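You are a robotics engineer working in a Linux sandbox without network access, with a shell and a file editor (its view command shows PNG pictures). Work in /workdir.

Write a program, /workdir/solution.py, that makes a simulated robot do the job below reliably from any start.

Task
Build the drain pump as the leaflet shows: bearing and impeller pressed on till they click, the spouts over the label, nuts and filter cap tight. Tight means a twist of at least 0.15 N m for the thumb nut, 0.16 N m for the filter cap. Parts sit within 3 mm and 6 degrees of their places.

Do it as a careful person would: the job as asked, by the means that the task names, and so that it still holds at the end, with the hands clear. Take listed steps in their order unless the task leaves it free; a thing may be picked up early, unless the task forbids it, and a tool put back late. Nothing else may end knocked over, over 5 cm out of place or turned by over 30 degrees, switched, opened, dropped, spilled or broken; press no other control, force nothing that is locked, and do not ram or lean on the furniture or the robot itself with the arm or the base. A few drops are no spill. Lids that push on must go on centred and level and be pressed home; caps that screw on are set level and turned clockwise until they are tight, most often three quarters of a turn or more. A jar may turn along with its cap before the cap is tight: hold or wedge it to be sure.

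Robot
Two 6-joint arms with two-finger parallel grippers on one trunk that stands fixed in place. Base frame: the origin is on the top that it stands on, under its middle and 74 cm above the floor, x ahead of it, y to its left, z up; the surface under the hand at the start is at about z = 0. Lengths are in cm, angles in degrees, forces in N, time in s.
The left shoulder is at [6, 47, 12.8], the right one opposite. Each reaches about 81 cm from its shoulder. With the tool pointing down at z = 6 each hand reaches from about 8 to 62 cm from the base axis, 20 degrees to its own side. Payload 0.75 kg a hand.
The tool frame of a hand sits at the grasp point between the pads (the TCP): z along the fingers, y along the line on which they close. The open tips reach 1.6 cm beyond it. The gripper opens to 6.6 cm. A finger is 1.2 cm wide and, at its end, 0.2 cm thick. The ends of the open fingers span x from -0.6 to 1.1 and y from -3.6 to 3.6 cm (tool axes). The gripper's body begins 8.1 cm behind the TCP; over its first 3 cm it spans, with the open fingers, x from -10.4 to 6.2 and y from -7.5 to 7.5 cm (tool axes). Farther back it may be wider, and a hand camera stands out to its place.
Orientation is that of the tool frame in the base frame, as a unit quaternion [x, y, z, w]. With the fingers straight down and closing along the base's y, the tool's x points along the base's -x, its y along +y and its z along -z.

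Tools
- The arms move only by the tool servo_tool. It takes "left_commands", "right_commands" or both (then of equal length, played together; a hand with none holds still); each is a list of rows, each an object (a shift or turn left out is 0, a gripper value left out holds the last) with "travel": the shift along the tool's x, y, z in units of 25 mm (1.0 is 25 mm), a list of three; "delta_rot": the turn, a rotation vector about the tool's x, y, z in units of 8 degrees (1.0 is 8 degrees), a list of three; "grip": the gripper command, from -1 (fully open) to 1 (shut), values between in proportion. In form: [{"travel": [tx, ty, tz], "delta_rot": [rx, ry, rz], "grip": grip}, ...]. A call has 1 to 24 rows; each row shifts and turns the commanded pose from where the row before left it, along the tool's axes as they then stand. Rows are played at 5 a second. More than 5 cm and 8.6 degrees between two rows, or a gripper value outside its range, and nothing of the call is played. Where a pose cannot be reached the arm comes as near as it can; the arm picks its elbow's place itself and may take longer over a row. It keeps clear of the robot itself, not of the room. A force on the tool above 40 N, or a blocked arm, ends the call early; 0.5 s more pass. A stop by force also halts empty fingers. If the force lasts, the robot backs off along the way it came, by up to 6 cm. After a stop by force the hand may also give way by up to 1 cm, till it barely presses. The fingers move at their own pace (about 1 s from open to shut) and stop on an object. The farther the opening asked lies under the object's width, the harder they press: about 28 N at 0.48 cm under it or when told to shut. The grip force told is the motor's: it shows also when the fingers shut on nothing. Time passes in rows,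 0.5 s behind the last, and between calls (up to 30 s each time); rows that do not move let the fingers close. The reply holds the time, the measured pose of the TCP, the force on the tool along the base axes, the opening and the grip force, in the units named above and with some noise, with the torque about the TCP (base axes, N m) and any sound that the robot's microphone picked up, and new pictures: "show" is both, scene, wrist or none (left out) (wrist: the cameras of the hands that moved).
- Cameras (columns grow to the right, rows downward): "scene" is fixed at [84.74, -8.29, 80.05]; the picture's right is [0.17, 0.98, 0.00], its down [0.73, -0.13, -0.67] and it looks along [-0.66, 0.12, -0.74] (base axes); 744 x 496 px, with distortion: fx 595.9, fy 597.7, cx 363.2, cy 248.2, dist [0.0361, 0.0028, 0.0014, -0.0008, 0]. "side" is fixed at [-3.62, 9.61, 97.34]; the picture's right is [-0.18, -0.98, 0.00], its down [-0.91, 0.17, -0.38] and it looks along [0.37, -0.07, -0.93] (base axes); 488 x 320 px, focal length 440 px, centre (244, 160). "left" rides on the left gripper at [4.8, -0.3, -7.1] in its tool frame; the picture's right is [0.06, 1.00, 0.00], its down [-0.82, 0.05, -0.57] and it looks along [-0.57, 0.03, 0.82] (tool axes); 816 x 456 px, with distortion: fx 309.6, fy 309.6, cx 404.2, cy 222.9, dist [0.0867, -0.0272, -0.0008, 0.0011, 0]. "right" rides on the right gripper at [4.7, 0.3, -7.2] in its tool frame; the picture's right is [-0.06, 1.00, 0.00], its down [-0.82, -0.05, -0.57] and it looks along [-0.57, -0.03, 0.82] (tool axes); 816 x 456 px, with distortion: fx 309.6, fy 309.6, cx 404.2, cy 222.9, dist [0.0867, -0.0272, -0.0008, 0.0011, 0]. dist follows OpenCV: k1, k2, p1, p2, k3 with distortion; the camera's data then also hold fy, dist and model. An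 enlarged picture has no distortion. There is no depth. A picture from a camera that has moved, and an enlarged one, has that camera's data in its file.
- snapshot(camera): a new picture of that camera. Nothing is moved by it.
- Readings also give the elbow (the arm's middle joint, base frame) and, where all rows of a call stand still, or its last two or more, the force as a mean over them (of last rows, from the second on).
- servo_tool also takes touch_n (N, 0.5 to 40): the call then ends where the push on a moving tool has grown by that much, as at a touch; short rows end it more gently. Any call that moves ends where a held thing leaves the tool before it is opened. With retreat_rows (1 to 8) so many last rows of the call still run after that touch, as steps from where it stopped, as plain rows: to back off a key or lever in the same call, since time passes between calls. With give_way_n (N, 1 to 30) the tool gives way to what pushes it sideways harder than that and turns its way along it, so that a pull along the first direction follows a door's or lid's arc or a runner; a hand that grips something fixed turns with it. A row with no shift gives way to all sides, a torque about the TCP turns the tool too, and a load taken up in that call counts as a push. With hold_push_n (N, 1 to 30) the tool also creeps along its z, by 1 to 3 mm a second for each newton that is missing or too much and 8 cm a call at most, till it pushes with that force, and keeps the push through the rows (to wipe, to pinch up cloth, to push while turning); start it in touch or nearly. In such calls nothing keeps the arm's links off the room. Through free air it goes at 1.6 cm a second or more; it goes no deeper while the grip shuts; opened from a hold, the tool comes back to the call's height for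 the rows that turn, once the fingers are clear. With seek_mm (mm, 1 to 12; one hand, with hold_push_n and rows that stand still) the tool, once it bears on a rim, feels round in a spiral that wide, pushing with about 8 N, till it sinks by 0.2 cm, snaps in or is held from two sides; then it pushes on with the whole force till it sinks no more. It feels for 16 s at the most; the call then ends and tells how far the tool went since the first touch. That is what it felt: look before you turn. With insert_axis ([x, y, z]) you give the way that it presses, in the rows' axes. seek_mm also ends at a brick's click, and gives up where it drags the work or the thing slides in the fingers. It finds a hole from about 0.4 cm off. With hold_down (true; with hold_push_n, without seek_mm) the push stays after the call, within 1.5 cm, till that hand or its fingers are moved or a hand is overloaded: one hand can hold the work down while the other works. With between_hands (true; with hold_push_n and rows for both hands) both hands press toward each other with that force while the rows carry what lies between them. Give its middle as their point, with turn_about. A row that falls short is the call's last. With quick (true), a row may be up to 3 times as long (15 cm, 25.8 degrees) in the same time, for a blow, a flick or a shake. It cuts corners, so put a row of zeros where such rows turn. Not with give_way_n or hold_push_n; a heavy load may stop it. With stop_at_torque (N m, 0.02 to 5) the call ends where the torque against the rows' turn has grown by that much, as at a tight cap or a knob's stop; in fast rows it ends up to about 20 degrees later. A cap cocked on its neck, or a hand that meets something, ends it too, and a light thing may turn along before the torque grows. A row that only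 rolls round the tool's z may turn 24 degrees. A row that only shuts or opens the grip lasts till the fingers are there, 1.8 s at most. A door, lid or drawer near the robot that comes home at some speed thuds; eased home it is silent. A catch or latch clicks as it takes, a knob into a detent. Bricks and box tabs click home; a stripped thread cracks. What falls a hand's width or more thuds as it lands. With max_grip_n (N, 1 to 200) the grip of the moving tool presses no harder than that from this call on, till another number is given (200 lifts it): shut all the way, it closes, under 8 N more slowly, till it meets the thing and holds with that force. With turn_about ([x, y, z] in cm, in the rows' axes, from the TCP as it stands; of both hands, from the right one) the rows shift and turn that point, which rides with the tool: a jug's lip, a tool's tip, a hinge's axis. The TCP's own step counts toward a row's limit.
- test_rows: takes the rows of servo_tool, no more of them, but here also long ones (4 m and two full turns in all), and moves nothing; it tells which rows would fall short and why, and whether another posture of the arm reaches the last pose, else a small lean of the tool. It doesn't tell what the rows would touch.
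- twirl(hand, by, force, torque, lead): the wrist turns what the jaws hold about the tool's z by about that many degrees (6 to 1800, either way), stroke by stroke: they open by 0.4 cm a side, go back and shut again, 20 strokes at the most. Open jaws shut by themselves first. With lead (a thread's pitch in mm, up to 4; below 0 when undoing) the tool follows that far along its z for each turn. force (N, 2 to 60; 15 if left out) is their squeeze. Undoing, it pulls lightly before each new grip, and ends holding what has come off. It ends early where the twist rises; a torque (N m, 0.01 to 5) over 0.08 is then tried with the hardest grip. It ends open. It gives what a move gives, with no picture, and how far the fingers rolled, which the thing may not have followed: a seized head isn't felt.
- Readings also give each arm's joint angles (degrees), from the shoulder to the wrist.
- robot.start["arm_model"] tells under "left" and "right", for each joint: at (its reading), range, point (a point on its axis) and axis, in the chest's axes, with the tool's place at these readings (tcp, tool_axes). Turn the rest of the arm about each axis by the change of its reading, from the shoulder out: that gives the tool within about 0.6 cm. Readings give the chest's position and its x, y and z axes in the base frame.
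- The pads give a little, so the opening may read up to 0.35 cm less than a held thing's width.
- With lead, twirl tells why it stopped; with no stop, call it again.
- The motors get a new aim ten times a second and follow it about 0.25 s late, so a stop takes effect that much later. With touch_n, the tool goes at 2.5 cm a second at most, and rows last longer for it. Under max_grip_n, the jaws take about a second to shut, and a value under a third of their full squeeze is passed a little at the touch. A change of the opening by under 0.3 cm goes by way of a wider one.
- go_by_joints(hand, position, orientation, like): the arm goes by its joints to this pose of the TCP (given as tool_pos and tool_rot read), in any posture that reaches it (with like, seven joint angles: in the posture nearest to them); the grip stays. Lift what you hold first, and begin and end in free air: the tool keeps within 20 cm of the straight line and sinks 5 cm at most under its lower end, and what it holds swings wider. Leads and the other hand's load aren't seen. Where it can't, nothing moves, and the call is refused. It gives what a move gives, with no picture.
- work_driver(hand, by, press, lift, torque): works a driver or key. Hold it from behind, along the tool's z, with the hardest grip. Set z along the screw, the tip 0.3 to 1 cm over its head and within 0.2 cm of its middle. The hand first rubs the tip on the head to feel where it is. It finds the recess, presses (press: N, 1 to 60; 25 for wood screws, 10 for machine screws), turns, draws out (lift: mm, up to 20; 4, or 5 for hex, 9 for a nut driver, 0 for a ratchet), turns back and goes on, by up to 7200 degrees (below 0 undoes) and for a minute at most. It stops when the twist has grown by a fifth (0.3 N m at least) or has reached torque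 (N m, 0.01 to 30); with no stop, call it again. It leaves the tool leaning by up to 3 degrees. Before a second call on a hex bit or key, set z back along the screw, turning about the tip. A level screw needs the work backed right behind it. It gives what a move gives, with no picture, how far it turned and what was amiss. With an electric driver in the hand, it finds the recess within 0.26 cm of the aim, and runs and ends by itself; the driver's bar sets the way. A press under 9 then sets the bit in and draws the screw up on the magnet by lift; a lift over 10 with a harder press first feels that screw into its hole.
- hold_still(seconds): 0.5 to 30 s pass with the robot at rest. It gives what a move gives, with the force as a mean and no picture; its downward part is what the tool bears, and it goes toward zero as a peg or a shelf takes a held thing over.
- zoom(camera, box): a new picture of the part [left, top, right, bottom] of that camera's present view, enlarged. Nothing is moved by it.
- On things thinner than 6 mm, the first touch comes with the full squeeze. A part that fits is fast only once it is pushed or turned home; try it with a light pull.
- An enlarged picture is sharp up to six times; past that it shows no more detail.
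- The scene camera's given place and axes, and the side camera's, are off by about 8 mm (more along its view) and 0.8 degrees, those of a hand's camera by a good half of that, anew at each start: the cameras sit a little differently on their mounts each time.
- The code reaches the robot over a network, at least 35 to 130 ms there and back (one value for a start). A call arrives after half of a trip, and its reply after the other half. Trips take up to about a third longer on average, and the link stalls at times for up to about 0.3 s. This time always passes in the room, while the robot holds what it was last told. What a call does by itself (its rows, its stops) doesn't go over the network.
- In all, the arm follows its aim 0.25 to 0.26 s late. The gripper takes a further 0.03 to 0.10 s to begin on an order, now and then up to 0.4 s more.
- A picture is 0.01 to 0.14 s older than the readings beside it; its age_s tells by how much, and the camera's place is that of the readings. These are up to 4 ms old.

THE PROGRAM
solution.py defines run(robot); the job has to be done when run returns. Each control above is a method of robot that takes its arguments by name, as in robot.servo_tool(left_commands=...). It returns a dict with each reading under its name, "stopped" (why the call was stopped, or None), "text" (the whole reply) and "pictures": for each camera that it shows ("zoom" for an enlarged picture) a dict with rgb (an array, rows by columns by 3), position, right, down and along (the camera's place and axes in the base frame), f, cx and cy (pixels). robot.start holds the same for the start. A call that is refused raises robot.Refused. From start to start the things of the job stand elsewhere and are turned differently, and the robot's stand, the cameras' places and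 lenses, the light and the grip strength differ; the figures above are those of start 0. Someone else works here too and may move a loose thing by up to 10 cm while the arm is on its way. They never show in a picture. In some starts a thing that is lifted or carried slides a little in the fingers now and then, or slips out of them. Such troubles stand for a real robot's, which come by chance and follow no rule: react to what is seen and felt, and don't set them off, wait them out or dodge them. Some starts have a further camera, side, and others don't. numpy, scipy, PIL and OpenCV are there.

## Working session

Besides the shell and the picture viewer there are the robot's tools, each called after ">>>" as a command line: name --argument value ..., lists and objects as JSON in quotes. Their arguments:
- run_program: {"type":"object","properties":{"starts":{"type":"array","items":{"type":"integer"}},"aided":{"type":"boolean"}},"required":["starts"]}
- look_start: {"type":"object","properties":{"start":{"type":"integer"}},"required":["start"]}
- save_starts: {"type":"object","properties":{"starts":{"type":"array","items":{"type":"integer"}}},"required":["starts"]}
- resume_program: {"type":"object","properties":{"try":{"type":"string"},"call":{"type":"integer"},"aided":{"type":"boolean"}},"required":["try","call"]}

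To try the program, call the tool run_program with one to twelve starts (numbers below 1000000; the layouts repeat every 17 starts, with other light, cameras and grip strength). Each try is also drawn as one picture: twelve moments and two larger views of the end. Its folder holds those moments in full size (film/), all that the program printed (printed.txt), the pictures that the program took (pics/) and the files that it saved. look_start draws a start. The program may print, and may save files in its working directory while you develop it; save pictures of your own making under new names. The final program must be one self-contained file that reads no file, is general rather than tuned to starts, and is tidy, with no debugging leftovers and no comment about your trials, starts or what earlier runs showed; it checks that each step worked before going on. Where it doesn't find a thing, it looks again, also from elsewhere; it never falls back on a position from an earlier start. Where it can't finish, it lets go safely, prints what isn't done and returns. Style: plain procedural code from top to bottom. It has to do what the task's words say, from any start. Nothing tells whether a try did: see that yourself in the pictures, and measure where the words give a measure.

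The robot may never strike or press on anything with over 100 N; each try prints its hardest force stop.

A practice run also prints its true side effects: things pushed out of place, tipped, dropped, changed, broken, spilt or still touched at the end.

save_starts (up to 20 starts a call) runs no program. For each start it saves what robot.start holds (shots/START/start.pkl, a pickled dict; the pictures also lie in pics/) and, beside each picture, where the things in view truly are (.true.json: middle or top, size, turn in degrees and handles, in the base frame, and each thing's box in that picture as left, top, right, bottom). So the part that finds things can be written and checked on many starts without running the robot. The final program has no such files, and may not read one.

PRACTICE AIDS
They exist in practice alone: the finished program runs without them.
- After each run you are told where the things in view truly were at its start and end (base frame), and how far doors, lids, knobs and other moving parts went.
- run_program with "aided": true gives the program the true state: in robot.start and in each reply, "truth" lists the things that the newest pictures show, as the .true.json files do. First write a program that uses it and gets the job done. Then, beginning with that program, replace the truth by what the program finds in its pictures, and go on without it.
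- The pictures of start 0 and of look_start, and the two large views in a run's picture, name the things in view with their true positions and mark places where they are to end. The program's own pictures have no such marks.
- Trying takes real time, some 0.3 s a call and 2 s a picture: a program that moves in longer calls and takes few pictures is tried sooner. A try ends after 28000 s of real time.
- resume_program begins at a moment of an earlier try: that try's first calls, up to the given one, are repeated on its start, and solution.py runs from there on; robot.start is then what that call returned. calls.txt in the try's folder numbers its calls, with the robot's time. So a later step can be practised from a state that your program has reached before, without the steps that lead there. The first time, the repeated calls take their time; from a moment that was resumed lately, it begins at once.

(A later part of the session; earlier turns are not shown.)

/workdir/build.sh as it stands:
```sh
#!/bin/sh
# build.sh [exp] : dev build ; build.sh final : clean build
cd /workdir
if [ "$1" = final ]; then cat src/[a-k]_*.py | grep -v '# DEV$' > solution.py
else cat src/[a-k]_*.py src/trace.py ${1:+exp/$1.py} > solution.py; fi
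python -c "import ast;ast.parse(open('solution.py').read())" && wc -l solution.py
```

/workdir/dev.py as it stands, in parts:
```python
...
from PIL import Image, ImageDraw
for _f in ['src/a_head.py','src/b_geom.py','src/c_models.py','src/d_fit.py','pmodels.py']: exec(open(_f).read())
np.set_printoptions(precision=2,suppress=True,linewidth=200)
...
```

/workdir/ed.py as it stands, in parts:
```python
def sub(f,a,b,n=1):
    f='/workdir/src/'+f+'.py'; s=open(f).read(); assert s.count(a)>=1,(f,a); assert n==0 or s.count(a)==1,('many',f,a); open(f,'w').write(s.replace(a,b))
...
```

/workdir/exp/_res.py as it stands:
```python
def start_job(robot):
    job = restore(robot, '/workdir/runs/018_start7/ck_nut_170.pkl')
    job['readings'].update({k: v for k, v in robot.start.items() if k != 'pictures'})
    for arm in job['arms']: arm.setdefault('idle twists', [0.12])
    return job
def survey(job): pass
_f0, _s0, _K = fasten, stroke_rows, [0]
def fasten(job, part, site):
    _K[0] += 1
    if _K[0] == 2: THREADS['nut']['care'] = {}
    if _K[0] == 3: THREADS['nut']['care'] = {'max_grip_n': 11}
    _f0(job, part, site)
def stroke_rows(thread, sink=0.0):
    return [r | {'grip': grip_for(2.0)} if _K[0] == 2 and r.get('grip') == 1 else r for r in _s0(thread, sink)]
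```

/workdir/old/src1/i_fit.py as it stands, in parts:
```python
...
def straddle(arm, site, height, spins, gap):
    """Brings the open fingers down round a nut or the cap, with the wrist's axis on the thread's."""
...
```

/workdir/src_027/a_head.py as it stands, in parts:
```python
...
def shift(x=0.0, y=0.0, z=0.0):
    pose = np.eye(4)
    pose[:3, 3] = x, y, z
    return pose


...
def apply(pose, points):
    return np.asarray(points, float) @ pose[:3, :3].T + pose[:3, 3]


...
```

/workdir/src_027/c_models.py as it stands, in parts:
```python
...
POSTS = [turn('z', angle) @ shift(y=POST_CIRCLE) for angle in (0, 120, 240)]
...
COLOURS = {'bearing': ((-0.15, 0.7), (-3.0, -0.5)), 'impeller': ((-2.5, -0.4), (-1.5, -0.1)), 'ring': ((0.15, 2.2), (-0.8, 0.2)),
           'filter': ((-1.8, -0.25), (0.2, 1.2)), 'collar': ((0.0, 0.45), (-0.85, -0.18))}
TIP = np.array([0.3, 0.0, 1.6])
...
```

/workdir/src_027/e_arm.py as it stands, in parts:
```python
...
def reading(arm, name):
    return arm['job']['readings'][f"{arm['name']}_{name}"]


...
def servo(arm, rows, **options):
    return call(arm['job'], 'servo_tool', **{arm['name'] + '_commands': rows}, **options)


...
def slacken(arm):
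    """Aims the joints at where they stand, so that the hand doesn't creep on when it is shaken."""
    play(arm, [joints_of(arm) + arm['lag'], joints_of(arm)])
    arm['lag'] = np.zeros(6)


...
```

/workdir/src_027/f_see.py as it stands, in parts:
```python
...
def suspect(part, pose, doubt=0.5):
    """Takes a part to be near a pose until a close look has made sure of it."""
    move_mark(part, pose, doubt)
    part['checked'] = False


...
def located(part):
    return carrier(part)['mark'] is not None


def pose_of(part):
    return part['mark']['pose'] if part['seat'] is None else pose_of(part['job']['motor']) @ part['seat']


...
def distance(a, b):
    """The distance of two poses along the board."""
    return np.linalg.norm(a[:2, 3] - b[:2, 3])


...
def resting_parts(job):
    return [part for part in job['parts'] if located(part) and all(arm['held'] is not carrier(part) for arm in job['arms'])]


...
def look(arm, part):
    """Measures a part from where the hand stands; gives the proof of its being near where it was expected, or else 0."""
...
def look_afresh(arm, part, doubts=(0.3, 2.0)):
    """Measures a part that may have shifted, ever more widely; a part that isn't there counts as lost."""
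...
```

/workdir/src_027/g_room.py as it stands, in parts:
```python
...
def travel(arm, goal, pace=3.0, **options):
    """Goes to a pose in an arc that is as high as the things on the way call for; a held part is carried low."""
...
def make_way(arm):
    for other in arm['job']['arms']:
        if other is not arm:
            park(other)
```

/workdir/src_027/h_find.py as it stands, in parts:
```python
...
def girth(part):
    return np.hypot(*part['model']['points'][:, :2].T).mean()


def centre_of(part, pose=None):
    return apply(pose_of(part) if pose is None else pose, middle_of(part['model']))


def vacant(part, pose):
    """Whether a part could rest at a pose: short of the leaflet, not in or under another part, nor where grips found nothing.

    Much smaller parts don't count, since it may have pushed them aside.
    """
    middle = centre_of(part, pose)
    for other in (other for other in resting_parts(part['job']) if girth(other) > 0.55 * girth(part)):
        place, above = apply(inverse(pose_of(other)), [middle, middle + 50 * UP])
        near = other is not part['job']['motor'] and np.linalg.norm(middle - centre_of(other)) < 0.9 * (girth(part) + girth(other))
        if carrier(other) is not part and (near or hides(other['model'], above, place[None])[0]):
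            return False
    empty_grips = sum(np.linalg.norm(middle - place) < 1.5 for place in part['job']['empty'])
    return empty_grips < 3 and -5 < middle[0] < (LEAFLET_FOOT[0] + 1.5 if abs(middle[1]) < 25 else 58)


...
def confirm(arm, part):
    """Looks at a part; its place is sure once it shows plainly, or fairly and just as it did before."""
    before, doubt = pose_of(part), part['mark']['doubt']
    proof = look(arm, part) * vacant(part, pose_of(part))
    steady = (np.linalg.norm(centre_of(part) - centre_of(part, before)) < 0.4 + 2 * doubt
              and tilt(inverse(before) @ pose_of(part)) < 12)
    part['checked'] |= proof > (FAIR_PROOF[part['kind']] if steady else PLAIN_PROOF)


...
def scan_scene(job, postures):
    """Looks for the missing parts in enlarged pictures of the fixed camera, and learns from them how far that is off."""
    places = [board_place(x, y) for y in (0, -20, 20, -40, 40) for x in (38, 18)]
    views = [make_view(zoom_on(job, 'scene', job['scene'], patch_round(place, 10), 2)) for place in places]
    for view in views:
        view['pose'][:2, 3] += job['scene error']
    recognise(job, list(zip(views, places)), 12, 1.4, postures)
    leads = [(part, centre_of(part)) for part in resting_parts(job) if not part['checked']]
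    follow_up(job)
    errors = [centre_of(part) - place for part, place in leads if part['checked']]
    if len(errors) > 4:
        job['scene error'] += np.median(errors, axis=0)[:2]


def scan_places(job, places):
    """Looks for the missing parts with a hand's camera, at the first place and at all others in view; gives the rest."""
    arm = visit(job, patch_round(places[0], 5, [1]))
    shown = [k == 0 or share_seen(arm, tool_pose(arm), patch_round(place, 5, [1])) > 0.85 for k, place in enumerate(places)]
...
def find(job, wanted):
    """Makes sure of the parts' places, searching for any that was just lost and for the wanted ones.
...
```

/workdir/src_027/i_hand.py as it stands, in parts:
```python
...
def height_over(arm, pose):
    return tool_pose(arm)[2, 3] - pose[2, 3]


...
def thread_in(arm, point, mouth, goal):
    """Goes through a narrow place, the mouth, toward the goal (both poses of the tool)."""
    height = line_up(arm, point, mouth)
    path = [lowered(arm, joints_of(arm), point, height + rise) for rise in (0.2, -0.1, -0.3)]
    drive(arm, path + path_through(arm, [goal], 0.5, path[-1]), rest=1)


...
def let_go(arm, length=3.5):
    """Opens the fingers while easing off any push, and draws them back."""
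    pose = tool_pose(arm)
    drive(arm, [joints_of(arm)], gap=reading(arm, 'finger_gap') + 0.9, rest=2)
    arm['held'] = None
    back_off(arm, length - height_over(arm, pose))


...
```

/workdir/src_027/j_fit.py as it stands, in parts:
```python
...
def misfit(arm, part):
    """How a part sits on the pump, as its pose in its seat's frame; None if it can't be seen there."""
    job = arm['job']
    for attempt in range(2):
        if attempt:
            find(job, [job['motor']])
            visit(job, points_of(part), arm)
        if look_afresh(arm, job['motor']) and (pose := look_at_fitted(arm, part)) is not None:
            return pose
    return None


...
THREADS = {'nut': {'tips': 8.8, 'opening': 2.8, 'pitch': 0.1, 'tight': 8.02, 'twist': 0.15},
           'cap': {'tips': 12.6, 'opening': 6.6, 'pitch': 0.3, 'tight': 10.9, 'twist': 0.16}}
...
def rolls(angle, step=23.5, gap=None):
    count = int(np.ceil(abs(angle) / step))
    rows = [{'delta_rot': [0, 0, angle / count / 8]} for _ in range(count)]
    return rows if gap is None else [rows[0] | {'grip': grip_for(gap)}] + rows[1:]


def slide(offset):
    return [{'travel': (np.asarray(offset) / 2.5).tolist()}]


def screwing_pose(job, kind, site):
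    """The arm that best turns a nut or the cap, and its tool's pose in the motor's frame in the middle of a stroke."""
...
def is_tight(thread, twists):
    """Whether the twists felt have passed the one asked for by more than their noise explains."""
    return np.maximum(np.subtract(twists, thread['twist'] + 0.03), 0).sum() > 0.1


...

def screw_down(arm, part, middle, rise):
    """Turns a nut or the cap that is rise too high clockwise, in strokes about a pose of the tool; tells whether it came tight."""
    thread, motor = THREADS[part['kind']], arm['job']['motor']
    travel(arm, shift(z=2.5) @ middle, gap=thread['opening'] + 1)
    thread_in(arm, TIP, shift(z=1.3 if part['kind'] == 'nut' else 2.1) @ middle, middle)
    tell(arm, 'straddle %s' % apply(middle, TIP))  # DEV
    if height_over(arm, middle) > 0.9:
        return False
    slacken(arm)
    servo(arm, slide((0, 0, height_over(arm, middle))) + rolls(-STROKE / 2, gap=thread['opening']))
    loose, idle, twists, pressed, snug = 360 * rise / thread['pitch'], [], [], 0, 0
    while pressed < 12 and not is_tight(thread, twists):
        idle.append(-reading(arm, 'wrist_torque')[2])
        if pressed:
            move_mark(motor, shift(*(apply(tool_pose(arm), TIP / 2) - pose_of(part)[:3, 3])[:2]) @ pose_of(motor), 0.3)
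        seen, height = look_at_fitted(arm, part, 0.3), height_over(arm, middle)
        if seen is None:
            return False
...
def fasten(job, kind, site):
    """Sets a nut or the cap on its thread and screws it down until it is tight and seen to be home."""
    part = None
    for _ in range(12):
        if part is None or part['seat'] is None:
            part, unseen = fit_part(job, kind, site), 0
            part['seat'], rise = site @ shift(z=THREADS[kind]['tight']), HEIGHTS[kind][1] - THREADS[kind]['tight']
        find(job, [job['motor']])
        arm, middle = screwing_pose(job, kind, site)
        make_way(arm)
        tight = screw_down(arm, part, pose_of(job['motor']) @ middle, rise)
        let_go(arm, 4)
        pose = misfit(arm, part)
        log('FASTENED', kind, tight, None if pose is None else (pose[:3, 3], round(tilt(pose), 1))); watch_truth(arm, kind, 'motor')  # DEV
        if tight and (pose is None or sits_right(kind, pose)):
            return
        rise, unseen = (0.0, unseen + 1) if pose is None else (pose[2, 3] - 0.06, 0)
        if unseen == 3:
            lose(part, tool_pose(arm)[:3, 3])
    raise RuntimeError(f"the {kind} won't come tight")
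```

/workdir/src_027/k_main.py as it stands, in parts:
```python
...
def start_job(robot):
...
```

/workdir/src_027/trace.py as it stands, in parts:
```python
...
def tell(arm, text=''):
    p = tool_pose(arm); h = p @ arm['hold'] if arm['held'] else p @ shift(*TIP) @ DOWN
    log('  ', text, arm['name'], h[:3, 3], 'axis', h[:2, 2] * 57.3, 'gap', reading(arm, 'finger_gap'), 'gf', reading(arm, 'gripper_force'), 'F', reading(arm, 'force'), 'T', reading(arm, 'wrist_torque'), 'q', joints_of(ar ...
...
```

```bash
cd /workdir; cat ed.py; cat resume.sh; cat ov.py | head -40; grep -h "step " runs/027_start63/log.txt 2>/dev/null | head -5; ls runs/027_start63
```

```text
def sub(f,a,b,n=1):
    f='/workdir/src/'+f+'.py'; s=open(f).read(); assert s.count(a)>=1,(f,a); assert n==0 or s.count(a)==1,('many',f,a); open(f,'w').write(s.replace(a,b))
def between(f,a,b,new):
    f='/workdir/src/'+f+'.py'; s=open(f).read(); i=s.index(a); j=s.index(b,i+1) if b else len(s); open(f,'w').write(s[:i]+new+s[j:])
#!/bin/sh
# resume.sh RUN CALL [extra exp] : dev build that continues from a checkpoint
cd /workdir
cat > exp/_res.py <<EOT
def start_job(robot):
    job = restore(robot, '$(ls /workdir/runs/$1/ck_*_$2.pkl | head -1)')
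    job['readings'].update({k: v for k, v in robot.start.items() if k != 'pictures'})

    return job
def survey(job): pass
EOT
[ -n "$3" ] && cat exp/$3.py >> exp/_res.py
./build.sh _res
import sys,glob,re
for run in sorted(glob.glob('runs/%s_start*'%sys.argv[1])):
    L=open(run+'/log.txt').read()
    parts=re.split(r'CHECKPOINT ',L)
    print('==',run[5:],re.findall(r'FINISH.*',L))
    for p in parts:
        k=p.split()[0]; ev=[]
        st=[]
        for l in p.splitlines():
            m=re.search(r'heard: ([^\']*)',l)
            if m: ev.append(m[1])
            if 'left the tool' in l: ev.append('SLIP')
            m=re.search(r'(LOSE \w+|MISSED|RELOCATE \w+|DRAG|anew \w+)',l)
            if m: ev.append(m[1])
            m=re.search(r' step (\S+)',l)
            if m: st.append(m[1])
            m=re.search(r'FASTENED \w+ (\w+) (.*)',l)
            if m: ev.append(m[1]+' '+','.join(st[-4:])+' z'+(re.findall(r'-?\d\.\d*',m[2]) or [0,0,'?'])[2])
        if ev and ev!=['snap'] or k in('bearing','impeller') and not ev: print('   ',k,'; '.join(ev))
[305 438s]    step 0.06 left [21.62  5.35  9.69] axis [-0.38  1.03] gap 2.03 gf 23.30 F [1.2, -1.3, 8.8] T [0.1, 0.27, 0.12] q [69.3 19.1 86.3  0.  73.5 24. ]
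[306 439s]    step 0.11 left [21.63  5.35  9.67] axis [-0.46  1.19] gap 2.03 gf 22.80 F [1.2, -4.7, 10.3] T [0.2, 0.1, 0.17] q [69.4 19.  86.4 -0.  73.3  8.2]
[307 440s]    step 0.07 left [21.63  5.34  9.67] axis [-0.37  1.16] gap 2.03 gf 23.70 F [0.1, -3.4, 8.4] T [0.11, 0.23, 0.13] q [69.4 19.1 86.4  0.1 73.4  1.8]
[308 441s]    step 0.06 left [21.6   5.33  9.65] axis [-0.44  1.2 ] gap 2.03 gf 23.40 F [0.4, -2.5, 8.9] T [0.05, 0.19, 0.12] q [ 69.6  19.   86.5   0.   73.2 -13.9]
[309 442s]    step 0.06 left [21.62  5.33  9.64] axis [-0.22  1.28] gap 2.03 gf 22.70 F [-0.8, -2.0, 8.0] T [-0.07, 0.08, 0.12] q [ 69.5  19.   86.6   0.2  73.2 -30.2]
calls.txt
ck_bearing_181.pkl
ck_cap_571.pkl
ck_filter_538.pkl
ck_housing_244.pkl
ck_impeller_201.pkl
ck_motor_113.pkl
ck_nut_279.pkl
ck_nut_371.pkl
ck_nut_455.pkl
ck_ring_221.pkl
ck_rotor_158.pkl
film
film.png
log.txt
pics
printed.txt
solution.py
tr
trace.pkl
```

```bash
cd /workdir; python ov.py 027 | cut -c1-200; grep -h "step " runs/027_start*/log.txt | awk '{print $4}' | sort -n | uniq -c
```

```text
== 027_start63 ['FINISH [] MB 346 real 2195 cpu 184']
    [3 LOSE nut; LOSE nut; LOSE nut
    motor RELOCATE nut; RELOCATE motor
    housing SLIP; LOSE housing
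    nut True 0.10,0.02,0.20,0.27 z0.05
    nut True 0.17,0.11,0.21,0.26 z0.04
    nut True 0.07,0.18,0.21,0.29 z0.03
    filter LOSE filter
    cap True 0.07,0.07,0.25,0.30 z-0.03
== 027_start64 ['FINISH [] MB 318 real 1953 cpu 76']
    motor RELOCATE nut; RELOCATE nut; RELOCATE motor
    nut True 0.10,0.16,0.27,0.31 z0.04
    nut True 0.12,0.13,0.05,0.33 z-0.02
    nut True 0.08,0.11,0.20,0.26 z0.06
    filter RELOCATE filter
    cap True 0.07,0.08,0.26,0.27 z-0.07
== 027_start65 ['FINISH [] MB 353 real 2157 cpu 101']
    [3 anew motor
    motor RELOCATE cap; RELOCATE motor
    housing RELOCATE housing
    nut True 0.13,0.16,0.25,0.26 z0.02
    nut True 0.10,0.17,0.22,0.25 z0.
    nut True 0.12,0.10,0.27,0.29 z0.
    filter LOSE filter; RELOCATE filter
    cap False  z0.81; True 0.17,0.21,0.27,0.29 z-0.07
== 027_start66 ['FINISH [] MB 286 real 1990 cpu 70']
    motor RELOCATE impeller; RELOCATE motor
    nut True 0.03,0.08,0.25,0.38 z0.05
    nut MISSED; LOSE nut; True 0.18,0.20,0.08,0.30 z-0.03
    nut True 0.14,0.17,0.22,0.28 z0.06
    cap True 0.03,0.03,0.19,0.32 z-0.11
== 027_start67 ['FINISH [] MB 289 real 1966 cpu 78']
    motor RELOCATE motor
    nut True 0.15,0.21,0.07,0.22 z-0.
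    nut True 0.02,0.18,0.23,0.28 z0.05
    nut True 0.05,0.20,0.26,0.32 z0.03
    cap True 0.05,0.09,0.27,0.31 z-0.07
== 027_start68 ['FINISH [] MB 303 real 1928 cpu 69']
    motor RELOCATE cap; RELOCATE motor
    housing SLIP; LOSE housing
    nut True 0.05,0.10,0.28,0.32 z0.04
    nut True 0.04,0.15,0.19,0.27 z0.04
    nut True 0.09,0.19,0.22,0.26 z0.08
    cap True 0.06,0.07,0.25,0.30 z-0.07
== 027_start70 ['FINISH [] MB 324 real 1861 cpu 61']
    motor RELOCATE motor
    nut True 0.02,0.07,0.22,0.28 z0.03
    nut True 0.08,0.02,0.24,0.28 z-0.01
    nut True 0.05,0.15,0.25,0.27 z0.04
    cap True 0.08,0.10,0.24,0.34 z-0.04
== 027_start72 ['FINISH [] MB 352 real 1966 cpu 111']
    [3 anew rotor; anew rotor; LOSE rotor; LOSE rotor; LOSE rotor
    motor RELOCATE nut; SLIP; LOSE nut; RELOCATE motor
    nut True 0.11,0.15,0.19,0.31 z-0.01
    nut True 0.06,0.11,0.03,0.30 z0.
    nut True 0.16,0.14,0.25,0.31 z0.06
    cap True 0.11,0.21,0.26,0.36 z-0.09
== 027_start73 ['FINISH [] MB 279 real 1977 cpu 73']
    motor RELOCATE housing; RELOCATE motor
    bearing RELOCATE bearing; snap
    nut True 0.01,0.08,0.20,0.27 z0.01
    nut True 0.14,0.16,0.25,0.37 z-0.02
    nut True 0.12,0.20,0.24,0.26 z0.09
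    cap True 0.13,0.15,0.24,0.28 z-0.05
== 027_start76 ['FINISH [] MB 353 real 2132 cpu 142']
    motor RELOCATE motor
    impeller MISSED; snap
    nut True 0.01,0.14,0.20,0.27 z0.08
    nut True 0.06,0.11,0.21,0.34 z0.04
    nut RELOCATE nut; True 0.05,0.07,0.11,0.29 z0.04
    cap True 0.07,0.21,0.27,0.37 z-0.02
== 027_start77 ['FINISH [] MB 315 real 1946 cpu 71']
    motor RELOCATE nut; RELOCATE motor
    ring RELOCATE ring
    nut True 0.09,0.13,0.10,0.30 z0.05
    nut True 0.12,0.18,0.25,0.30 z0.08
    nut True 0.13,0.17,0.23,0.28 z0.08
    cap True 0.02,0.08,0.25,0.33 z-0.03
== 027_start78 ['FINISH [] MB 362 real 2699 cpu 510']
    [3 LOSE impeller; LOSE nut; LOSE nut; anew impeller
    motor RELOCATE nut; RELOCATE motor
    nut True 0.15,0.05,0.09,0.34 z0.01
    nut True 0.21,0.09,0.09,0.34 z0.02
    nut True 0.03,0.07,0.19,0.28 z0.02
    cap False 0.07,0.04,0.02,0.05 z0.26; True 0.07,0.10,0.27,0.34 z-0.06
      2 -0.19
      1 -0.17
      1 -0.14
      1 -0.07
      2 -0.06
      2 -0.05
      5 -0.04
      9 -0.03
     17 -0.02
     29 -0.01
      4 -0.00
     43 0.00
     72 0.01
     69 0.02
     82 0.03
    106 0.04
     90 0.05
     61 0.06
     63 0.07
     47 0.08
     25 0.09
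     27 0.10
     18 0.11
     10 0.12
      8 0.13
      6 0.14
      6 0.15
      9 0.16
      7 0.17
      4 0.18
      6 0.19
      7 0.20
      8 0.21
      6 0.22
      2 0.23
      5 0.24
     10 0.25
      8 0.26
     12 0.27
      8 0.28
      4 0.29
      6 0.30
      4 0.31
      3 0.32
      2 0.33
      5 0.34
      1 0.36
      2 0.37
      1 0.38
```

```bash
cd /workdir; cat > /tmp/e1.py <<'EOF'
from ed import *
sub('c_models', "'collar': ((0.0, 0.45), (-0.85, -0.18))", "'collar': ((-0.25, 0.45), (-1.05, -0.16))")
sub('h_find', '''    if len(errors) > 4:
        job['scene error'] += np.median(errors, axis=0)[:2]
''', '''    if len(errors) > 4:
        error = np.median(errors, axis=0)[:2]
        job['scene error'] += error
        for part, _ in leads:
            if located(part) and part['mark']['column'] is None:
                suspect(part, shift(*error) @ pose_of(part), 0.7)
''')
sub('h_find', '''    Much smaller parts don't count, since it may have pushed them aside.
    """
    middle = centre_of(part, pose)
    for other in (other for other in resting_parts(part['job']) if girth(other) > 0.55 * girth(part)):
''', '''    Much smaller parts don't count, since it may have pushed them aside; nor, after a close look, do those not yet made sure of.
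    """
    middle = centre_of(part, pose)
    for other in resting_parts(part['job']):
        if girth(other) < 0.55 * girth(part) or close and not other['checked']:
            continue
''')
sub('h_find', "def vacant(part, pose):", "def vacant(part, pose, close=False):")
sub('h_find', "proof = look(arm, part) * vacant(part, pose_of(part))", "proof = look(arm, part) * vacant(part, pose_of(part), close=True)")
EOF
grep -n "^\[" runs/027_start78/log.txt | sed -n 1,140p | cut -c1-170
```

```text
1:[3 4s]  #001 fingers s=0.92 p=0.75 n=148 [36.36 39.89 17.68] tilt 159.7
2:[5 5s]  #002 fingers s=0.88 p=0.68 n=135 [36.02 40.05 18.84] tilt 159.8
3:[8 9s]  #003 fingers s=0.95 p=0.78 n=150 [ 36.15 -40.02  18.12] tilt 160.2
4:[10 10s]  #004 fingers s=0.96 p=0.75 n=135 [ 36.16 -39.93  18.63] tilt 159.9
5:[20 10s]  #005 lead motor s=0.68 p=0.72 n=824 [ 20.24 -21.79   0.68] tilt 0.4
6:[20 10s]  #006 lead housing s=0.82 p=0.84 n=664 [ 40.69 -17.04   0.6 ] tilt 0.5
7:[20 10s]  #007 lead ring s=0.83 p=0.82 n=278 [34.47 16.15  1.38] tilt 0.6
8:[20 10s]  #008 lead filter s=0.68 p=0.70 n=604 [39.5  35.18  1.16] tilt 0.1
9:[20 10s]  #009 lead impeller s=0.61 p=0.59 n=366 [25.92 14.86  0.89] tilt 0.7
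10:[20 10s]  #010 lead bearing s=0.64 p=0.68 n=307 [36.37 26.93  0.78] tilt 0.1
11:[20 10s]  #011 lead collar s=0.86 p=0.85 n=228 [24.76 12.45  0.67] tilt 0.9
12:[20 10s]  #012 lead rotor s=0.80 p=0.81 n=226 [45.81 -2.28  0.78] tilt 1.2
13:[20 10s]  #013 lead nut s=0.74 p=0.75 n=298 [25.49 -9.47  0.88] tilt 0.7
14:[20 10s]  #014 lead nut s=0.71 p=0.74 n=299 [18.39 -0.79  0.58] tilt 0.3
15:[21 23s] VISIT right [ 20.19 -21.73   3.92] [ 17.82 -33.6   18.29]
16:[22 23s]  #015 rough motor s=0.54 p=0.50 n=871 [ 16.48 -22.76   1.19] tilt 2.1 d [-3.76 -0.97  0.51  0.82  1.93  3.63]
17:[23 23s]    rivals 0.50 0.66 0.47
18:[23 23s]  #016 motor s=0.68 p=0.66 n=971 [ 16.48 -22.73   1.16] tilt 2.1 d [ -3.76  -0.94   0.48   2.15  -0.5  123.6 ]
19:[24 23s]  #017 rough nut s=0.53 p=0.49 n=289 [21.23 -8.45  0.03] tilt 4.5 d [-4.26  1.02 -0.85  3.68  2.62  3.31]
20:[25 23s]    rivals 0.50 0.35
21:[25 23s]  #018 nut s=0.55 p=0.50 n=291 [21.05 -9.83  1.08] tilt 2.7 d [-4.44 -0.36  0.2   1.01  2.96  3.95]
22:[26 28s] VISIT right [ 41.81 -17.04   4.2 ] [ 32.64 -24.86  17.68]
23:[27 28s]  #019 rough housing s=0.77 p=0.79 n=643 [ 38.73 -18.61   0.99] tilt 0.6 d [-1.96 -1.57  0.39 -0.18 -0.33  3.71]
24:[28 28s]    rivals 0.80 0.66 0.64
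25:[28 28s]  #020 housing s=0.79 p=0.80 n=642 [ 38.72 -18.62   1.  ] tilt 0.6 d [-1.97 -1.57  0.4  -0.18 -0.3   3.72]
26:[29 28s]  #021 rough rotor s=0.79 p=0.78 n=226 [42.7  -3.63  0.85] tilt 0.8 d [-3.12 -1.35  0.07  0.07  0.81  0.54]
27:[30 28s]    rivals 0.76 0.75
28:[30 28s]  #022 rotor s=0.81 p=0.76 n=226 [42.59 -3.81  0.99] tilt 0.4 d [-3.22 -1.53  0.21 -0.3   1.01  0.63]
29:[31 28s]  #023 rough nut s=0.82 p=0.82 n=300 [ 23.06 -12.07   1.12] tilt 0.4 d [ 0.85 -1.14  0.22 -0.36 -0.13  0.05]
30:[32 28s]    rivals 0.82 0.44
31:[32 28s]  #024 nut s=0.83 p=0.82 n=301 [ 23.06 -12.09   1.14] tilt 0.5 d [ 0.85 -1.16  0.24 -0.41 -0.22  1.05]
32:[33 28s]  #025 rough nut s=0.90 p=0.64 n=109 [16.97 -3.09  1.39] tilt 0.9 d [-1.42 -2.3   0.81  0.83  0.64 -0.17]
33:[34 28s]    rivals 0.63 0.52
34:[34 28s]  #026 nut s=0.90 p=0.63 n=108 [17.   -3.16  1.46] tilt 1.2 d [-1.39 -2.37  0.88  0.96  0.85 -0.2 ]
35:[36 34s] VISIT left [34.48 16.15  1.63] [28.43 26.52 17.54]
36:[37 34s]  #027 rough ring s=0.78 p=0.82 n=277 [32.9  14.3   1.73] tilt 0.5 d [-1.57 -1.85  0.35 -0.54 -0.15  0.32]
37:[38 34s]    rivals 0.85 0.85
38:[38 34s]  #028 ring s=0.82 p=0.85 n=277 [32.89 14.29  2.22] tilt 179.4 d [ -1.58  -1.86   0.84 179.6    0.1    1.53]
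39:[39 34s]  #029 rough filter s=0.72 p=0.74 n=533 [37.58 34.08  1.25] tilt 0.3 d [-1.92 -1.11  0.09  0.06 -0.11  2.27]
40:[40 34s]    rivals 0.65 0.52
41:[40 34s]  #030 filter s=0.65 p=0.65 n=532 [37.58 34.08  1.25] tilt 0.3 d [-1.93 -1.1   0.09  0.09 -0.15  1.79]
42:[41 34s]  #031 rough bearing s=0.77 p=0.79 n=314 [34.25 25.17  0.95] tilt 0.6 d [-2.12 -1.76  0.17 -0.61 -0.11  0.31]
43:[42 34s]    rivals 0.80 0.55
44:[42 34s]  #032 bearing s=0.77 p=0.80 n=314 [34.25 25.18  0.94] tilt 0.5 d [-2.12 -1.76  0.16 -0.55  0.02  0.27]
45:[43 37s] VISIT left [25.93 14.86  1.58] [22.54 21.11 17.29]
46:[44 37s]  #033 ring s=0.85 p=0.86 n=277 [32.49 14.52  1.57] tilt 0.3 d [-0.24  0.23  0.09  0.03 -0.02  0.18]
47:[45 37s]  #034 filter s=0.62 p=0.63 n=558 [37.5  33.93  1.09] tilt 0.1 d [-0.16 -0.02  0.19  0.04 -0.05 -0.08]
48:[46 37s]  #035 rough impeller s=0.77 p=0.81 n=409 [24.08 13.41  0.7 ] tilt 0.1 d [-1.84 -1.45 -0.19  0.69 -0.43  0.12]
49:[47 37s]    rivals 0.82 0.48
50:[47 37s]  #036 impeller s=0.78 p=0.82 n=408 [24.08 13.41  0.69] tilt 0.3 d [-1.84 -1.45 -0.2   0.78 -0.55  0.18]
51:[48 37s]  #037 bearing s=0.81 p=0.84 n=311 [34.08 25.11  0.98] tilt 0.2 d [-0.06 -0.    0.08 -0.09 -0.17 -1.05]
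52:[49 37s]  #038 collar
53:[50 37s] LOSE impeller [23.96 13.46  0.9 ]
54:[51 47s] VISIT left [23.96 13.46  1.9 ] [14.61 20.97 17.89]
55:[57 47s]  #039 cell 23 13 0
56:[57 47s]  #040 cell 23 15 0
57:[57 47s]  #041 cell 33 15 0
58:[57 47s]  #042 cell 13 15 0
59:[57 47s]  #043 cell 23 25 0
60:[57 47s]  #044 cell 33 5 0
61:[57 47s]  #045 lead nut s=0.53 p=0.55 n=302 [22.98  9.57  0.25] tilt 52.2
62:[58 79s] VISIT left [22.8  10.23  0.78] [19.39 16.28 16.8 ]
63:[59 79s]  #046 bearing s=0.82 p=0.85 n=312 [34.03 25.11  1.01] tilt 0.0 d [-0.08 -0.01  0.11  0.01 -0.04 -0.88]
64:[60 79s]  #047 collar
65:[61 79s]  #048 rough nut s=0.80 p=0.81 n=295 [ 23.6  -10.67   0.88] tilt 0.2 d [-0.38  0.6  -0.03  0.23 -0.12  0.59]
66:[62 79s]    rivals 0.81
67:[62 79s]  #049 nut s=0.80 p=0.81 n=295 [ 23.6  -10.66   0.89] tilt 0.4 d [-0.38  0.61 -0.02  0.36 -0.11  1.22]
68:[63 79s]  #050 rough nut s=0.47 p=0.41 n=299 [23.57  8.64 -1.65] tilt 51.5 d [ 0.59 -0.93 -1.9   4.81 -9.79  5.52]
69:[64 79s]    rivals 0.41 0.43
70:[64 79s]  #051 nut s=0.43 p=0.43 n=313 [22.87  9.88 -0.61] tilt 128.6 d [  -0.12    0.3    -0.86  -44.78   94.41 -131.69]
71:[65 79s] LOSE nut [22.87  9.88 -0.61]
72:[66 86s] VISIT left [23.   5.   1.9] [17.62  9.56 17.58]
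73:[70 86s]  #052 cell 23 5 0
74:[70 86s]  #053 cell 13 5 0
75:[70 86s]  #054 cell 33 25 0
76:[70 86s]  #055 cell 33 -5 0
77:[70 86s]  #056 lead nut s=0.53 p=0.48 n=274 [21.5  10.71  3.57] tilt 169.8
78:[71 118s] VISIT left [21.65 10.76  2.71] [18.15 16.86 17.98]
79:[72 118s]  #057 bearing s=0.84 p=0.85 n=312 [33.93 24.93  1.01] tilt 0.1 d [-0.09 -0.01  0.11 -0.12 -0.01 -1.79]
80:[73 118s]  #058 collar
81:[74 118s]  #059 nut s=0.81 p=0.82 n=292 [ 23.3  -10.82   0.96] tilt 0.2 d [-0.01  0.05  0.05  0.11 -0.15  0.45]
82:[75 118s]  #060 rough nut s=0.32 p=0.29 n=318 [21.58 11.47  3.8 ] tilt 169.8 d [ 0.07  0.76  0.23 -8.25  1.01 -1.12]
83:[76 118s]    rivals 0.31 0.36
84:[76 118s]  #061 nut s=0.40 p=0.36 n=304 [21.62 11.68  2.9 ] tilt 11.8 d [  0.12   0.97  -0.67 170.62  -0.46  31.63]
85:[77 118s] LOSE nut [21.5  10.71  3.57]
86:[87 118s]  #062 lead impeller s=0.54 p=0.56 n=264 [22.68 11.64  1.68] tilt 35.7
87:[87 118s]  #063 lead cap s=0.46 p=0.50 n=423 [ 27.07 -40.12   0.61] tilt 0.3
88:[87 118s]  #064 lead cap s=0.45 p=0.48 n=331 [ 20.24 -22.34   3.5 ] tilt 91.1
89:[88 156s] VISIT left [23.01 11.87  2.24] [21.02 23.67 17.79]
90:[89 156s]  #065 rough impeller s=0.28 p=0.26 n=403 [23.7  13.61  1.55] tilt 16.8 d [  1.01   1.97  -0.14   5.77 -21.19   0.5 ]
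91:[90 156s]    rivals 0.80 0.28
92:[90 156s]  #066 impeller s=0.76 p=0.80 n=406 [23.84 13.31  0.8 ] tilt 0.0 d [  1.16   1.67  -0.89  20.63 -29.15  -0.38]
93:[91 156s]  #067 bearing s=0.80 p=0.83 n=311 [33.99 25.01  0.98] tilt 0.1 d [-0.02  0.06  0.08 -0.07  0.05 -0.31]
94:[92 156s]  #068 rough collar s=0.74 p=0.78 n=212 [22.45 10.78  1.01] tilt 0.4 d [-2.31 -1.67  0.34 -0.92  0.22 -0.11]
95:[93 156s]    rivals 0.79 0.79
96:[93 156s]  #069 collar s=0.75 p=0.79 n=212 [22.45 10.77  1.7 ] tilt 179.5 d [ -2.31  -1.68   1.04 178.88  -0.27   1.29]
97:[94 156s]  #070 nut s=0.81 p=0.81 n=293 [16.06 -2.25  0.99] tilt 0.4 d [-0.13  0.66 -0.5  -0.61 -0.53  0.54]
98:[95 156s]  #071 anew impeller s=0.74 p=0.79 n=418 [23.97 13.33  0.82] tilt 0.1
99:[96 167s] VISIT left [23.96 13.33  1.51] [18.45 17.79 17.14]
100:[97 167s]  #072 ring s=0.86 p=0.85 n=278 [32.1  14.12  1.63] tilt 0.1 d [0.01 0.02 0.03 0.05 0.01 0.01]
101:[98 167s]  #073 filter s=0.71 p=0.70 n=554 [37.48 33.6   1.05] tilt 0.6 d [-0.14 -0.07  0.15 -0.16  0.6   0.42]
102:[99 167s]  #074 rough impeller s=0.78 p=0.81 n=410 [23.97 13.32  0.86] tilt 0.2 d [ 0.   -0.    0.04  0.1   0.21 90.16]
103:[100 167s]    rivals 0.81 0.28
104:[100 167s]  #075 impeller s=0.78 p=0.81 n=410 [23.96 13.32  0.86] tilt 0.3 d [-0.   -0.01  0.04  0.12  0.26 90.15]
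105:[101 167s]  #076 collar s=0.80 p=0.82 n=219 [22.51 10.76  1.08] tilt 0.4 d [-0.07  0.03  0.18 -0.24 -0.27 -0.46]
106:[103 173s] VISIT right [ 27.07 -40.11   2.51] [ 20.91 -42.53  18.  ]
107:[104 173s]  #077 rough cap s=0.76 p=0.76 n=442 [ 26.83 -39.71   0.9 ] tilt 0.2 d [-0.24  0.42  0.29  0.04  0.31 -0.94]
108:[105 173s]    rivals 0.71 0.55
109:[105 173s]  #078 cap s=0.74 p=0.71 n=443 [ 26.83 -39.71   0.86] tilt 0.0 d [-0.24  0.41  0.25 -0.21  0.26 -1.28]
110:[106 177s] VISIT left [13.  25.   1.6] [11.02 36.99 17.52]
111:[108 177s]  #079 cell 13 25 0
112:[108 177s]  #080 cell 13 35 0
113:[110 193s] VISIT right [23.  -5.   1.9] [ 21.24 -17.15  17.2 ]
114:[112 193s]  #081 cell 23 -5 0
115:[112 193s]  #082 cell 23 -15 0
116:[114 206s] VISIT left [43.  15.   1.9] [33.59 22.73 17.31]
117:[116 206s]  #083 cell 43 15 0
118:[116 206s]  #084 cell 43 25 0
119:[117 214s] VISIT left [43.   5.   1.9] [37.08 15.61 17.52]
120:[119 214s]  #085 cell 43 5 0
121:[119 214s]  #086 cell 43 -5 0
122:[121 231s] VISIT right [13.  -5.   1.6] [ 10.95 -17.09  16.97]
123:[123 231s]  #087 cell 13 -5 0
124:[123 231s]  #088 cell 13 -15 0
125:[125 246s] VISIT left [23.  35.   1.9] [17.83 39.61 17.61]
126:[127 246s]  #089 cell 23 35 0
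127:[127 246s]  #090 cell 23 45 0
128:[128 254s] VISIT left [33.  35.   1.9] [26.24 37.27 17.28]
129:[131 254s]  #091 cell 33 35 0
130:[131 254s]  #092 cell 43 35 0
131:[131 254s]  #093 cell 33 45 0
132:[133 267s] VISIT right [ 33.  -15.    1.9] [ 27.43 -19.66  17.06]
133:[135 267s]  #094 cell 33 -15 0
134:[135 267s]  #095 cell 43 -35 0
135:[136 274s] VISIT right [ 43.  -15.    1.9] [ 37.61 -19.36  17.57]
136:[137 274s]  #096 cell 43 -15 0
137:[139 285s] VISIT left [43.  45.   1.9] [37.47 49.42 17.35]
138:[140 285s]  #097 cell 43 45 0
139:[141 292s] VISIT right [ 23.  -25.    1.9] [ 19.6  -31.    17.32]
140:[142 292s]  #098 cell 23 -25 0
```

```bash
cd /workdir; grep -l -i "crack" runs/*/log.txt runs/*/printed.txt 2>/dev/null | head; grep -h " step " runs/02[0-7]_start*/log.txt | awk '{print $4}' | sort -n | tail -8; tail -5 runs/027_start67/calls.txt | cut -c1-200; ls runs/027_start67; ls exp
```

```text
0.37
0.37
0.38
0.38
0.38
0.38
0.40
0.40
565 978.2 s servo_tool
566 980.0 s servo_tool
567 980.0 s zoom
568 980.5 s zoom
569 984.7 s servo_tool
calls.txt
ck_bearing_131.pkl
ck_cap_504.pkl
ck_filter_485.pkl
ck_housing_196.pkl
ck_impeller_153.pkl
ck_motor_77.pkl
ck_nut_220.pkl
ck_nut_314.pkl
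ck_nut_398.pkl
ck_ring_174.pkl
ck_rotor_107.pkl
film
film.png
log.txt
pics
printed.txt
solution.py
tr
trace.pkl
_res.py
cal1.py
col.py
e1.py
e2.py
e3.py
e4.py
e5.py
e6.py
e7.py
e8.py
e9.py
id1.py
lib2.py
lib4.py
look1.py
tort.py
trunk.py
```

```bash
cd /workdir; PYTHONPATH=. python /tmp/e1.py; cat > /tmp/e2.py <<'EOF'
from ed import *
sub('j_fit', '''    """Whether the twists felt have passed the one asked for by more than their noise explains."""
    return np.maximum(np.subtract(twists, thread['twist'] + 0.03), 0).sum() > 0.1
''', '''    """Whether two or more of the twists felt have passed the one asked for, by more than their noise explains."""
    return np.clip(np.subtract(twists, thread['twist'] + 0.03), 0, 0.08).sum() > 0.1
''')
sub('j_fit', '''def screw_down(arm, part, middle, rise):
    """Turns a nut or the cap that is rise too high clockwise, in strokes about a pose of the tool; tells whether it came tight."""
    thread, motor = THREADS[part['kind']], arm['job']['motor']
    travel(arm, shift(z=2.5) @ middle, gap=thread['opening'] + 1)
    thread_in(arm, TIP, shift(z=1.3 if part['kind'] == 'nut' else 2.1) @ middle, middle)
    tell(arm, 'straddle %s' % apply(middle, TIP))  # DEV
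    if height_over(arm, middle) > 0.9:
        return False
    slacken(arm)
''', '''def straddle(arm, kind, grasp):
    """Sets the open fingers round a nut or the cap, at a pose in the motor's frame; tells whether they got there."""
    motor = arm['job']['motor']
    before = pose_of(motor)
    travel(arm, shift(z=3) @ before @ grasp, gap=THREADS[kind]['opening'] + 1)
    if not look_afresh(arm, motor) or distance(pose_of(motor), before) > 1:
        return False
    middle = pose_of(motor) @ grasp
    thread_in(arm, TIP, shift(z=1.3 if kind == 'nut' else 2.1) @ middle, middle)
    tell(arm, 'straddle %s' % apply(middle, TIP))  # DEV
    return height_over(arm, middle) < 0.9


def screw_down(arm, part, middle, rise):
    """Turns a nut or the cap that is rise too high clockwise, in strokes about a pose of the tool; tells whether it came tight."""
    thread, motor = THREADS[part['kind']], arm['job']['motor']
    slacken(arm)
''')
sub('j_fit', '''        arm, middle = screwing_pose(job, kind, site)
        make_way(arm)
        tight = screw_down(arm, part, pose_of(job['motor']) @ middle, rise)
''', '''        arm, grasp = screwing_pose(job, kind, site)
        make_way(arm)
        tight = straddle(arm, kind, grasp) and screw_down(arm, part, pose_of(job['motor']) @ grasp, rise)
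''')
sub('j_fit', '''        if attempt:
            find(job, [job['motor']])''', '''        if attempt or not located(job['motor']):
            find(job, [job['motor']])''')
EOF
PYTHONPATH=. python /tmp/e2.py; sed -n '/^def fasten/,/^# ---/p' src/j_fit.py; cat mock.py | head -80
```

```text
def fasten(job, kind, site):
    """Sets a nut or the cap on its thread and screws it down until it is tight and seen to be home."""
    part = None
    for _ in range(12):
        if part is None or part['seat'] is None:
            part, unseen = fit_part(job, kind, site), 0
            part['seat'], rise = site @ shift(z=THREADS[kind]['tight']), HEIGHTS[kind][1] - THREADS[kind]['tight']
        find(job, [job['motor']])
        arm, grasp = screwing_pose(job, kind, site)
        make_way(arm)
        tight = straddle(arm, kind, grasp) and screw_down(arm, part, pose_of(job['motor']) @ grasp, rise)
        let_go(arm, 4)
        pose = misfit(arm, part)
        log('FASTENED', kind, tight, None if pose is None else (pose[:3, 3], round(tilt(pose), 1))); watch_truth(arm, kind, 'motor')  # DEV
        if tight and (pose is None or sits_right(kind, pose)):
            return
        rise, unseen = (0.0, unseen + 1) if pose is None else (pose[2, 3] - 0.06, 0)
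        if unseen == 3:
            lose(part, tool_pose(arm)[:3, 3])
    raise RuntimeError(f"the {kind} won't come tight")


"""kinematic mock: checks planning logic on all layouts. usage: mock.py start..."""
import sys, pickle, json, os, time, glob, traceback
os.environ['OPENBLAS_NUM_THREADS']='1'
import numpy as np
def one(n,*mv):
    n=int(n); mv=list(mv); tag=' '.join(mv)
    S={}
    exec(compile(open('/workdir/solution.py').read(),'solution.py','exec'),S)
    g=type('G',(),{k:staticmethod(v) if callable(v) else v for k,v in S.items() if not k.startswith('__')})
    os.makedirs('/tmp/mock/%d'%n,exist_ok=True); os.chdir('/tmp/mock/%d'%n)
    if os.path.exists('log.txt'): os.remove('log.txt')
    start=pickle.load(open('/workdir/shots/%d/start.pkl'%n,'rb'))
    seen={}
    for f in glob.glob('/workdir/shots/%d/pics/*.true.json'%n):
        for t in json.load(open(f))['things']:
            if t['name'] in S['_NAMES']: seen[t['name'],tuple(t['centre'])]=t
    W=[]
    for t in seen.values():
        k=S['_NAMES'][t['name']]; p=g.truth_pose(t)
        if t['tilt']>2:
            p=g.shift(*t['centre'])@g.turn('y',-t['tilt'])@g.turn('z',t['yaw'])@g.shift(*-g.middle_of(S['MODELS'][k]))@g.shift(y={'motor':-1.1}.get(k,0))
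        W.append({'kind':k,'pose':p,'turned':0})
    if len(W)!=11: print('only',[w['kind'] for w in W])
    ring=[w for w in W if w['kind']=='ring'][0]
    W.append({'kind':'collar','pose':g.shift(ring['pose'][0,3]-9.3,ring['pose'][1,3]-4.6,0.9)})
    hits={}
    class R:
        class Refused(Exception): pass
        def __init__(s):
            s.start=start; s.t=0; s.A={}
            for a in('left','right'):
                p=g.shift(*start[a+'_tool_pos']); p[:3,:3]=S['Rotation'].from_quat(start[a+'_tool_rot']).as_matrix()
                s.A[a]={'p':p,'gap':6.6,'held':None,'T':0.1,'mount':g.inverse(p)@g.camera_pose(start['pictures'][a])}
        def reply(s,stopped=None,text=''):
            r={'time_s':s.t,'stopped':stopped,'text':text or 'time_s','pictures':{'zoom':None}}
            for a,A in s.A.items():
                r.update({a+'_tool_pos':A['p'][:3,3].tolist(),a+'_tool_rot':S['Rotation'].from_matrix(A['p'][:3,:3]).as_quat().tolist(),a+'_finger_gap':A['gap'],a+'_force':[0,0,0],a+'_wrist_torque':[0,0,A['T']],a+'_gripper_force':0})
            return r
        def zoom(s,camera,box):
            s.t+=.15; r=s.reply(); p=dict(start['pictures'][camera]); h,w=p['rgb'].shape[:2]; json.dumps(box)
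            assert 0<=box[0]<box[2]<=w and 0<=box[1]<box[3]<=h,box
            z=w/(box[2]-box[0]); p.update(f=p['f']*z,cx=(p['cx']-box[0])*z,cy=(p['cy']-box[1])*z,dist=None)
            if camera in s.A:
                c=s.A[camera]['p']@s.A[camera]['mount']; p.update(position=c[:3,3],right=c[:3,0],down=c[:3,1],along=c[:3,2])
            r['pictures']={'zoom':p}; return r
        def servo_tool(s,**k):
            a='left' if 'left_commands' in k else 'right'; A=s.A[a]; rows=k[a+'_commands']; text=''
            json.dumps(k)
            assert 1<=len(rows)<=24
            s.t+=.6
            for r in rows:
                s.t+=.2
                tr=np.array(r.get('travel',[0,0,0]))*2.5; ro=np.array(r.get('delta_rot',[0,0,0]))*8.
                assert np.linalg.norm(tr)<=5 and (np.linalg.norm(ro)<=8.6 or (not tr.any() and not ro[:2].any() and abs(ro[2])<=24)),r
                if 'grip' in r:
                    want=(1-r['grip'])*3.3; tip=g.apply(A['p'],S['TIP'])
                    if len(rows)==1: s.t+=.6
                    if want>A['gap'] or not A['held']:
                        if A['held']:
                            w=A['held']; A['held']=None; w['on']=w['pose'][2,3]>8
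                            mo=W[[x['kind'] for x in W].index('motor')]
                            for st in [np.eye(4)]+S['POSTS']:
                                if w is not mo and g.distance(w['pose'],mo['pose']@st)<.6: w['pose'][:2,3]=(mo['pose']@st)[:2,3]
                            low=g.apply(w['pose'],S['MODELS'][w['kind']]['points'])[:,2].min()
                            if low<1.3 and g.tilt(w['pose'])<45 and (w['kind']!='rotor' or g.distance(w['pose'],W[[x['kind'] for x in W].index('motor')]['pose'])>1): w['pose']=g.swung(g.shift(z=.9-w['pose'][2,3])@w['pose'],w['pose'][:3,2],S['UP'])
                        old=A['gap']; A['gap']=want
                        for w in W:
                            for G in (S['GRIPS'].get(w['kind']),S['SIDE_GRIPS'].get(w['kind'])):
                                if G and want<G['width']<old and not w.get('buried') and np.linalg.norm(g.apply(w['pose'],(0,0,G['height']))-tip)<(1.9 if w['kind']=='cap' else 1.0) and G['width']-.1>A['gap']:
                                    A['gap']=G['width']-.1; w=W[[x['kind'] for x in W].index('motor')] if w['kind']=='housing' and any(x.get('turned') for x in W) else w; A['held']=w; A['hold']=g.inverse(A['p'])@w['pose']
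                                    w['load']=[o for o in W if o is not w and (g.distance(o['pose'],w['pose'])<1 or g.distance(o['pose'],w['pose'])<6.5 and o['pose'][2,3]>6)]
                    mo=W[[x['kind'] for x in W].index('motor')]
                    if not A['held'] and A['gap']<.3 and any(np.linalg.norm(g.apply(mo['pose']@p,(0,0,8.9))-tip)<.8 for p in S['POSTS']):
                        A['gap']=.5; A['held']=mo; A['hold']=g.inverse(A['p'])@mo['pose']; mo['load']=[o for o in W if o is not mo and (g.distance(o['pose'],mo['pose'])<1 or g.distance(o['pose'],mo['pose'])<6.5 and o['pose'][2,3]>6)]
                if mv and A['held'] and A['held']['kind']==mv[0] and 'CHECKPOINT '+mv[0] in open('log.txt').read() and tr.any():
                    mo=W[[x['kind'] for x in W].index('motor')]['pose'].copy()
                    T=g.shift(float(mv[1]),float(mv[2]))@mo@g.turn('z',float(mv[3]))@g.inverse(mo); mv.clear()
                    for o in W:
                        if o is not A['held'] and (g.distance(o['pose'],mo)<1 or g.distance(o['pose'],mo)<6.5 and o['pose'][2,3]>6): o['pose']=T@o['pose']
                d=g.shift(*tr); d[:3,:3]=S['Rotation'].from_rotvec(np.radians(ro)).as_matrix()
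```

```bash
cd /workdir; ./build.sh; (python mock.py 1 5 8 10 2>&1 | cut -c1-220 | tail -20) ; (python mock.py 3,nut,6,5,20 9,cap,-4,8,40 2>&1 | cut -c1-220 | tail)
```

```text
2157 solution.py
1  calls 490 t 688 cpu 20 visits 9 reloc ['nut', 'motor'] drags 0 hits {('motor', None): (6, 133, -0.1), ('housing', 'nut'): (5, 218, -0.2)}
5  calls 531 t 741 cpu 26 visits 12 reloc ['housing', 'motor', 'bearing'] drags 0 hits {('housing', 'nut'): (4, 332, -0.2)}
8  calls 511 t 695 cpu 21 visits 11 reloc ['motor', 'nut'] drags 0 hits {('motor', None): (6, 140, -0.1), ('housing', 'nut'): (4, 390, -0.2)}
10  calls 503 t 700 cpu 25 visits 8 reloc ['nut', 'motor'] drags 0 hits {('housing', 'nut'): (4, 381, -0.2)}
3 nut 6 5 20 calls 540 t 750 cpu 21 visits 14 reloc ['filter', 'motor'] drags 1 hits {('motor', None): (6, 142, -0.1), ('housing', 'nut'): (16, 268, -0.3)}
9 cap -4 8 40 calls 548 t 759 cpu 24 visits 14 reloc ['nut', 'motor', 'pump'] drags 0 hits {('motor', None): (6, 143, -0.1), ('housing', 'nut'): (19, 377, -0.2), ('housing', 'motor'): (1, 486, -0.1)}
```

```bash
cd /workdir; cat > exp/undo.py <<'EOF'
def run(robot):
    job = start_job(robot)
    for arm in job['arms']: arm['lag'] = np.zeros(6)
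    motor = job['motor']
    job['parts'] = [p for p in job['parts'] if p['kind'] != 'cap']
    suspect(motor, pose_of(motor))
    find(job, [motor])
    for kind, site in [('cap', shift())] + [('nut', p) for p in POSTS]:
        arm, grasp = screwing_pose(job, kind, site)
        make_way(arm)
        ok = straddle(arm, kind, grasp) or straddle(arm, kind, grasp)
        middle = pose_of(motor) @ grasp
        slacken(arm)
        servo(arm, slide((0, 0, height_over(arm, middle))) + rolls(45, gap=THREADS[kind]['opening']))
        servo(arm, rolls(-8, 4))
        idle = reading(arm, 'wrist_torque')[2]
        servo(arm, [{'grip': 1}, {}] + slide((0, 0, 1.3)))
        out = []
        for _ in range(14):
            servo(arm, rolls(-4, 4))
            out.append(round(idle - reading(arm, 'wrist_torque')[2], 2))
        print(kind, ok, 'idle', idle, 'undoing twists', out)
        let_go(arm, 4)
        look_afresh(arm, motor)
EOF
./resume.sh 027_start67 504 undo
```

```text
2187 solution.py
```

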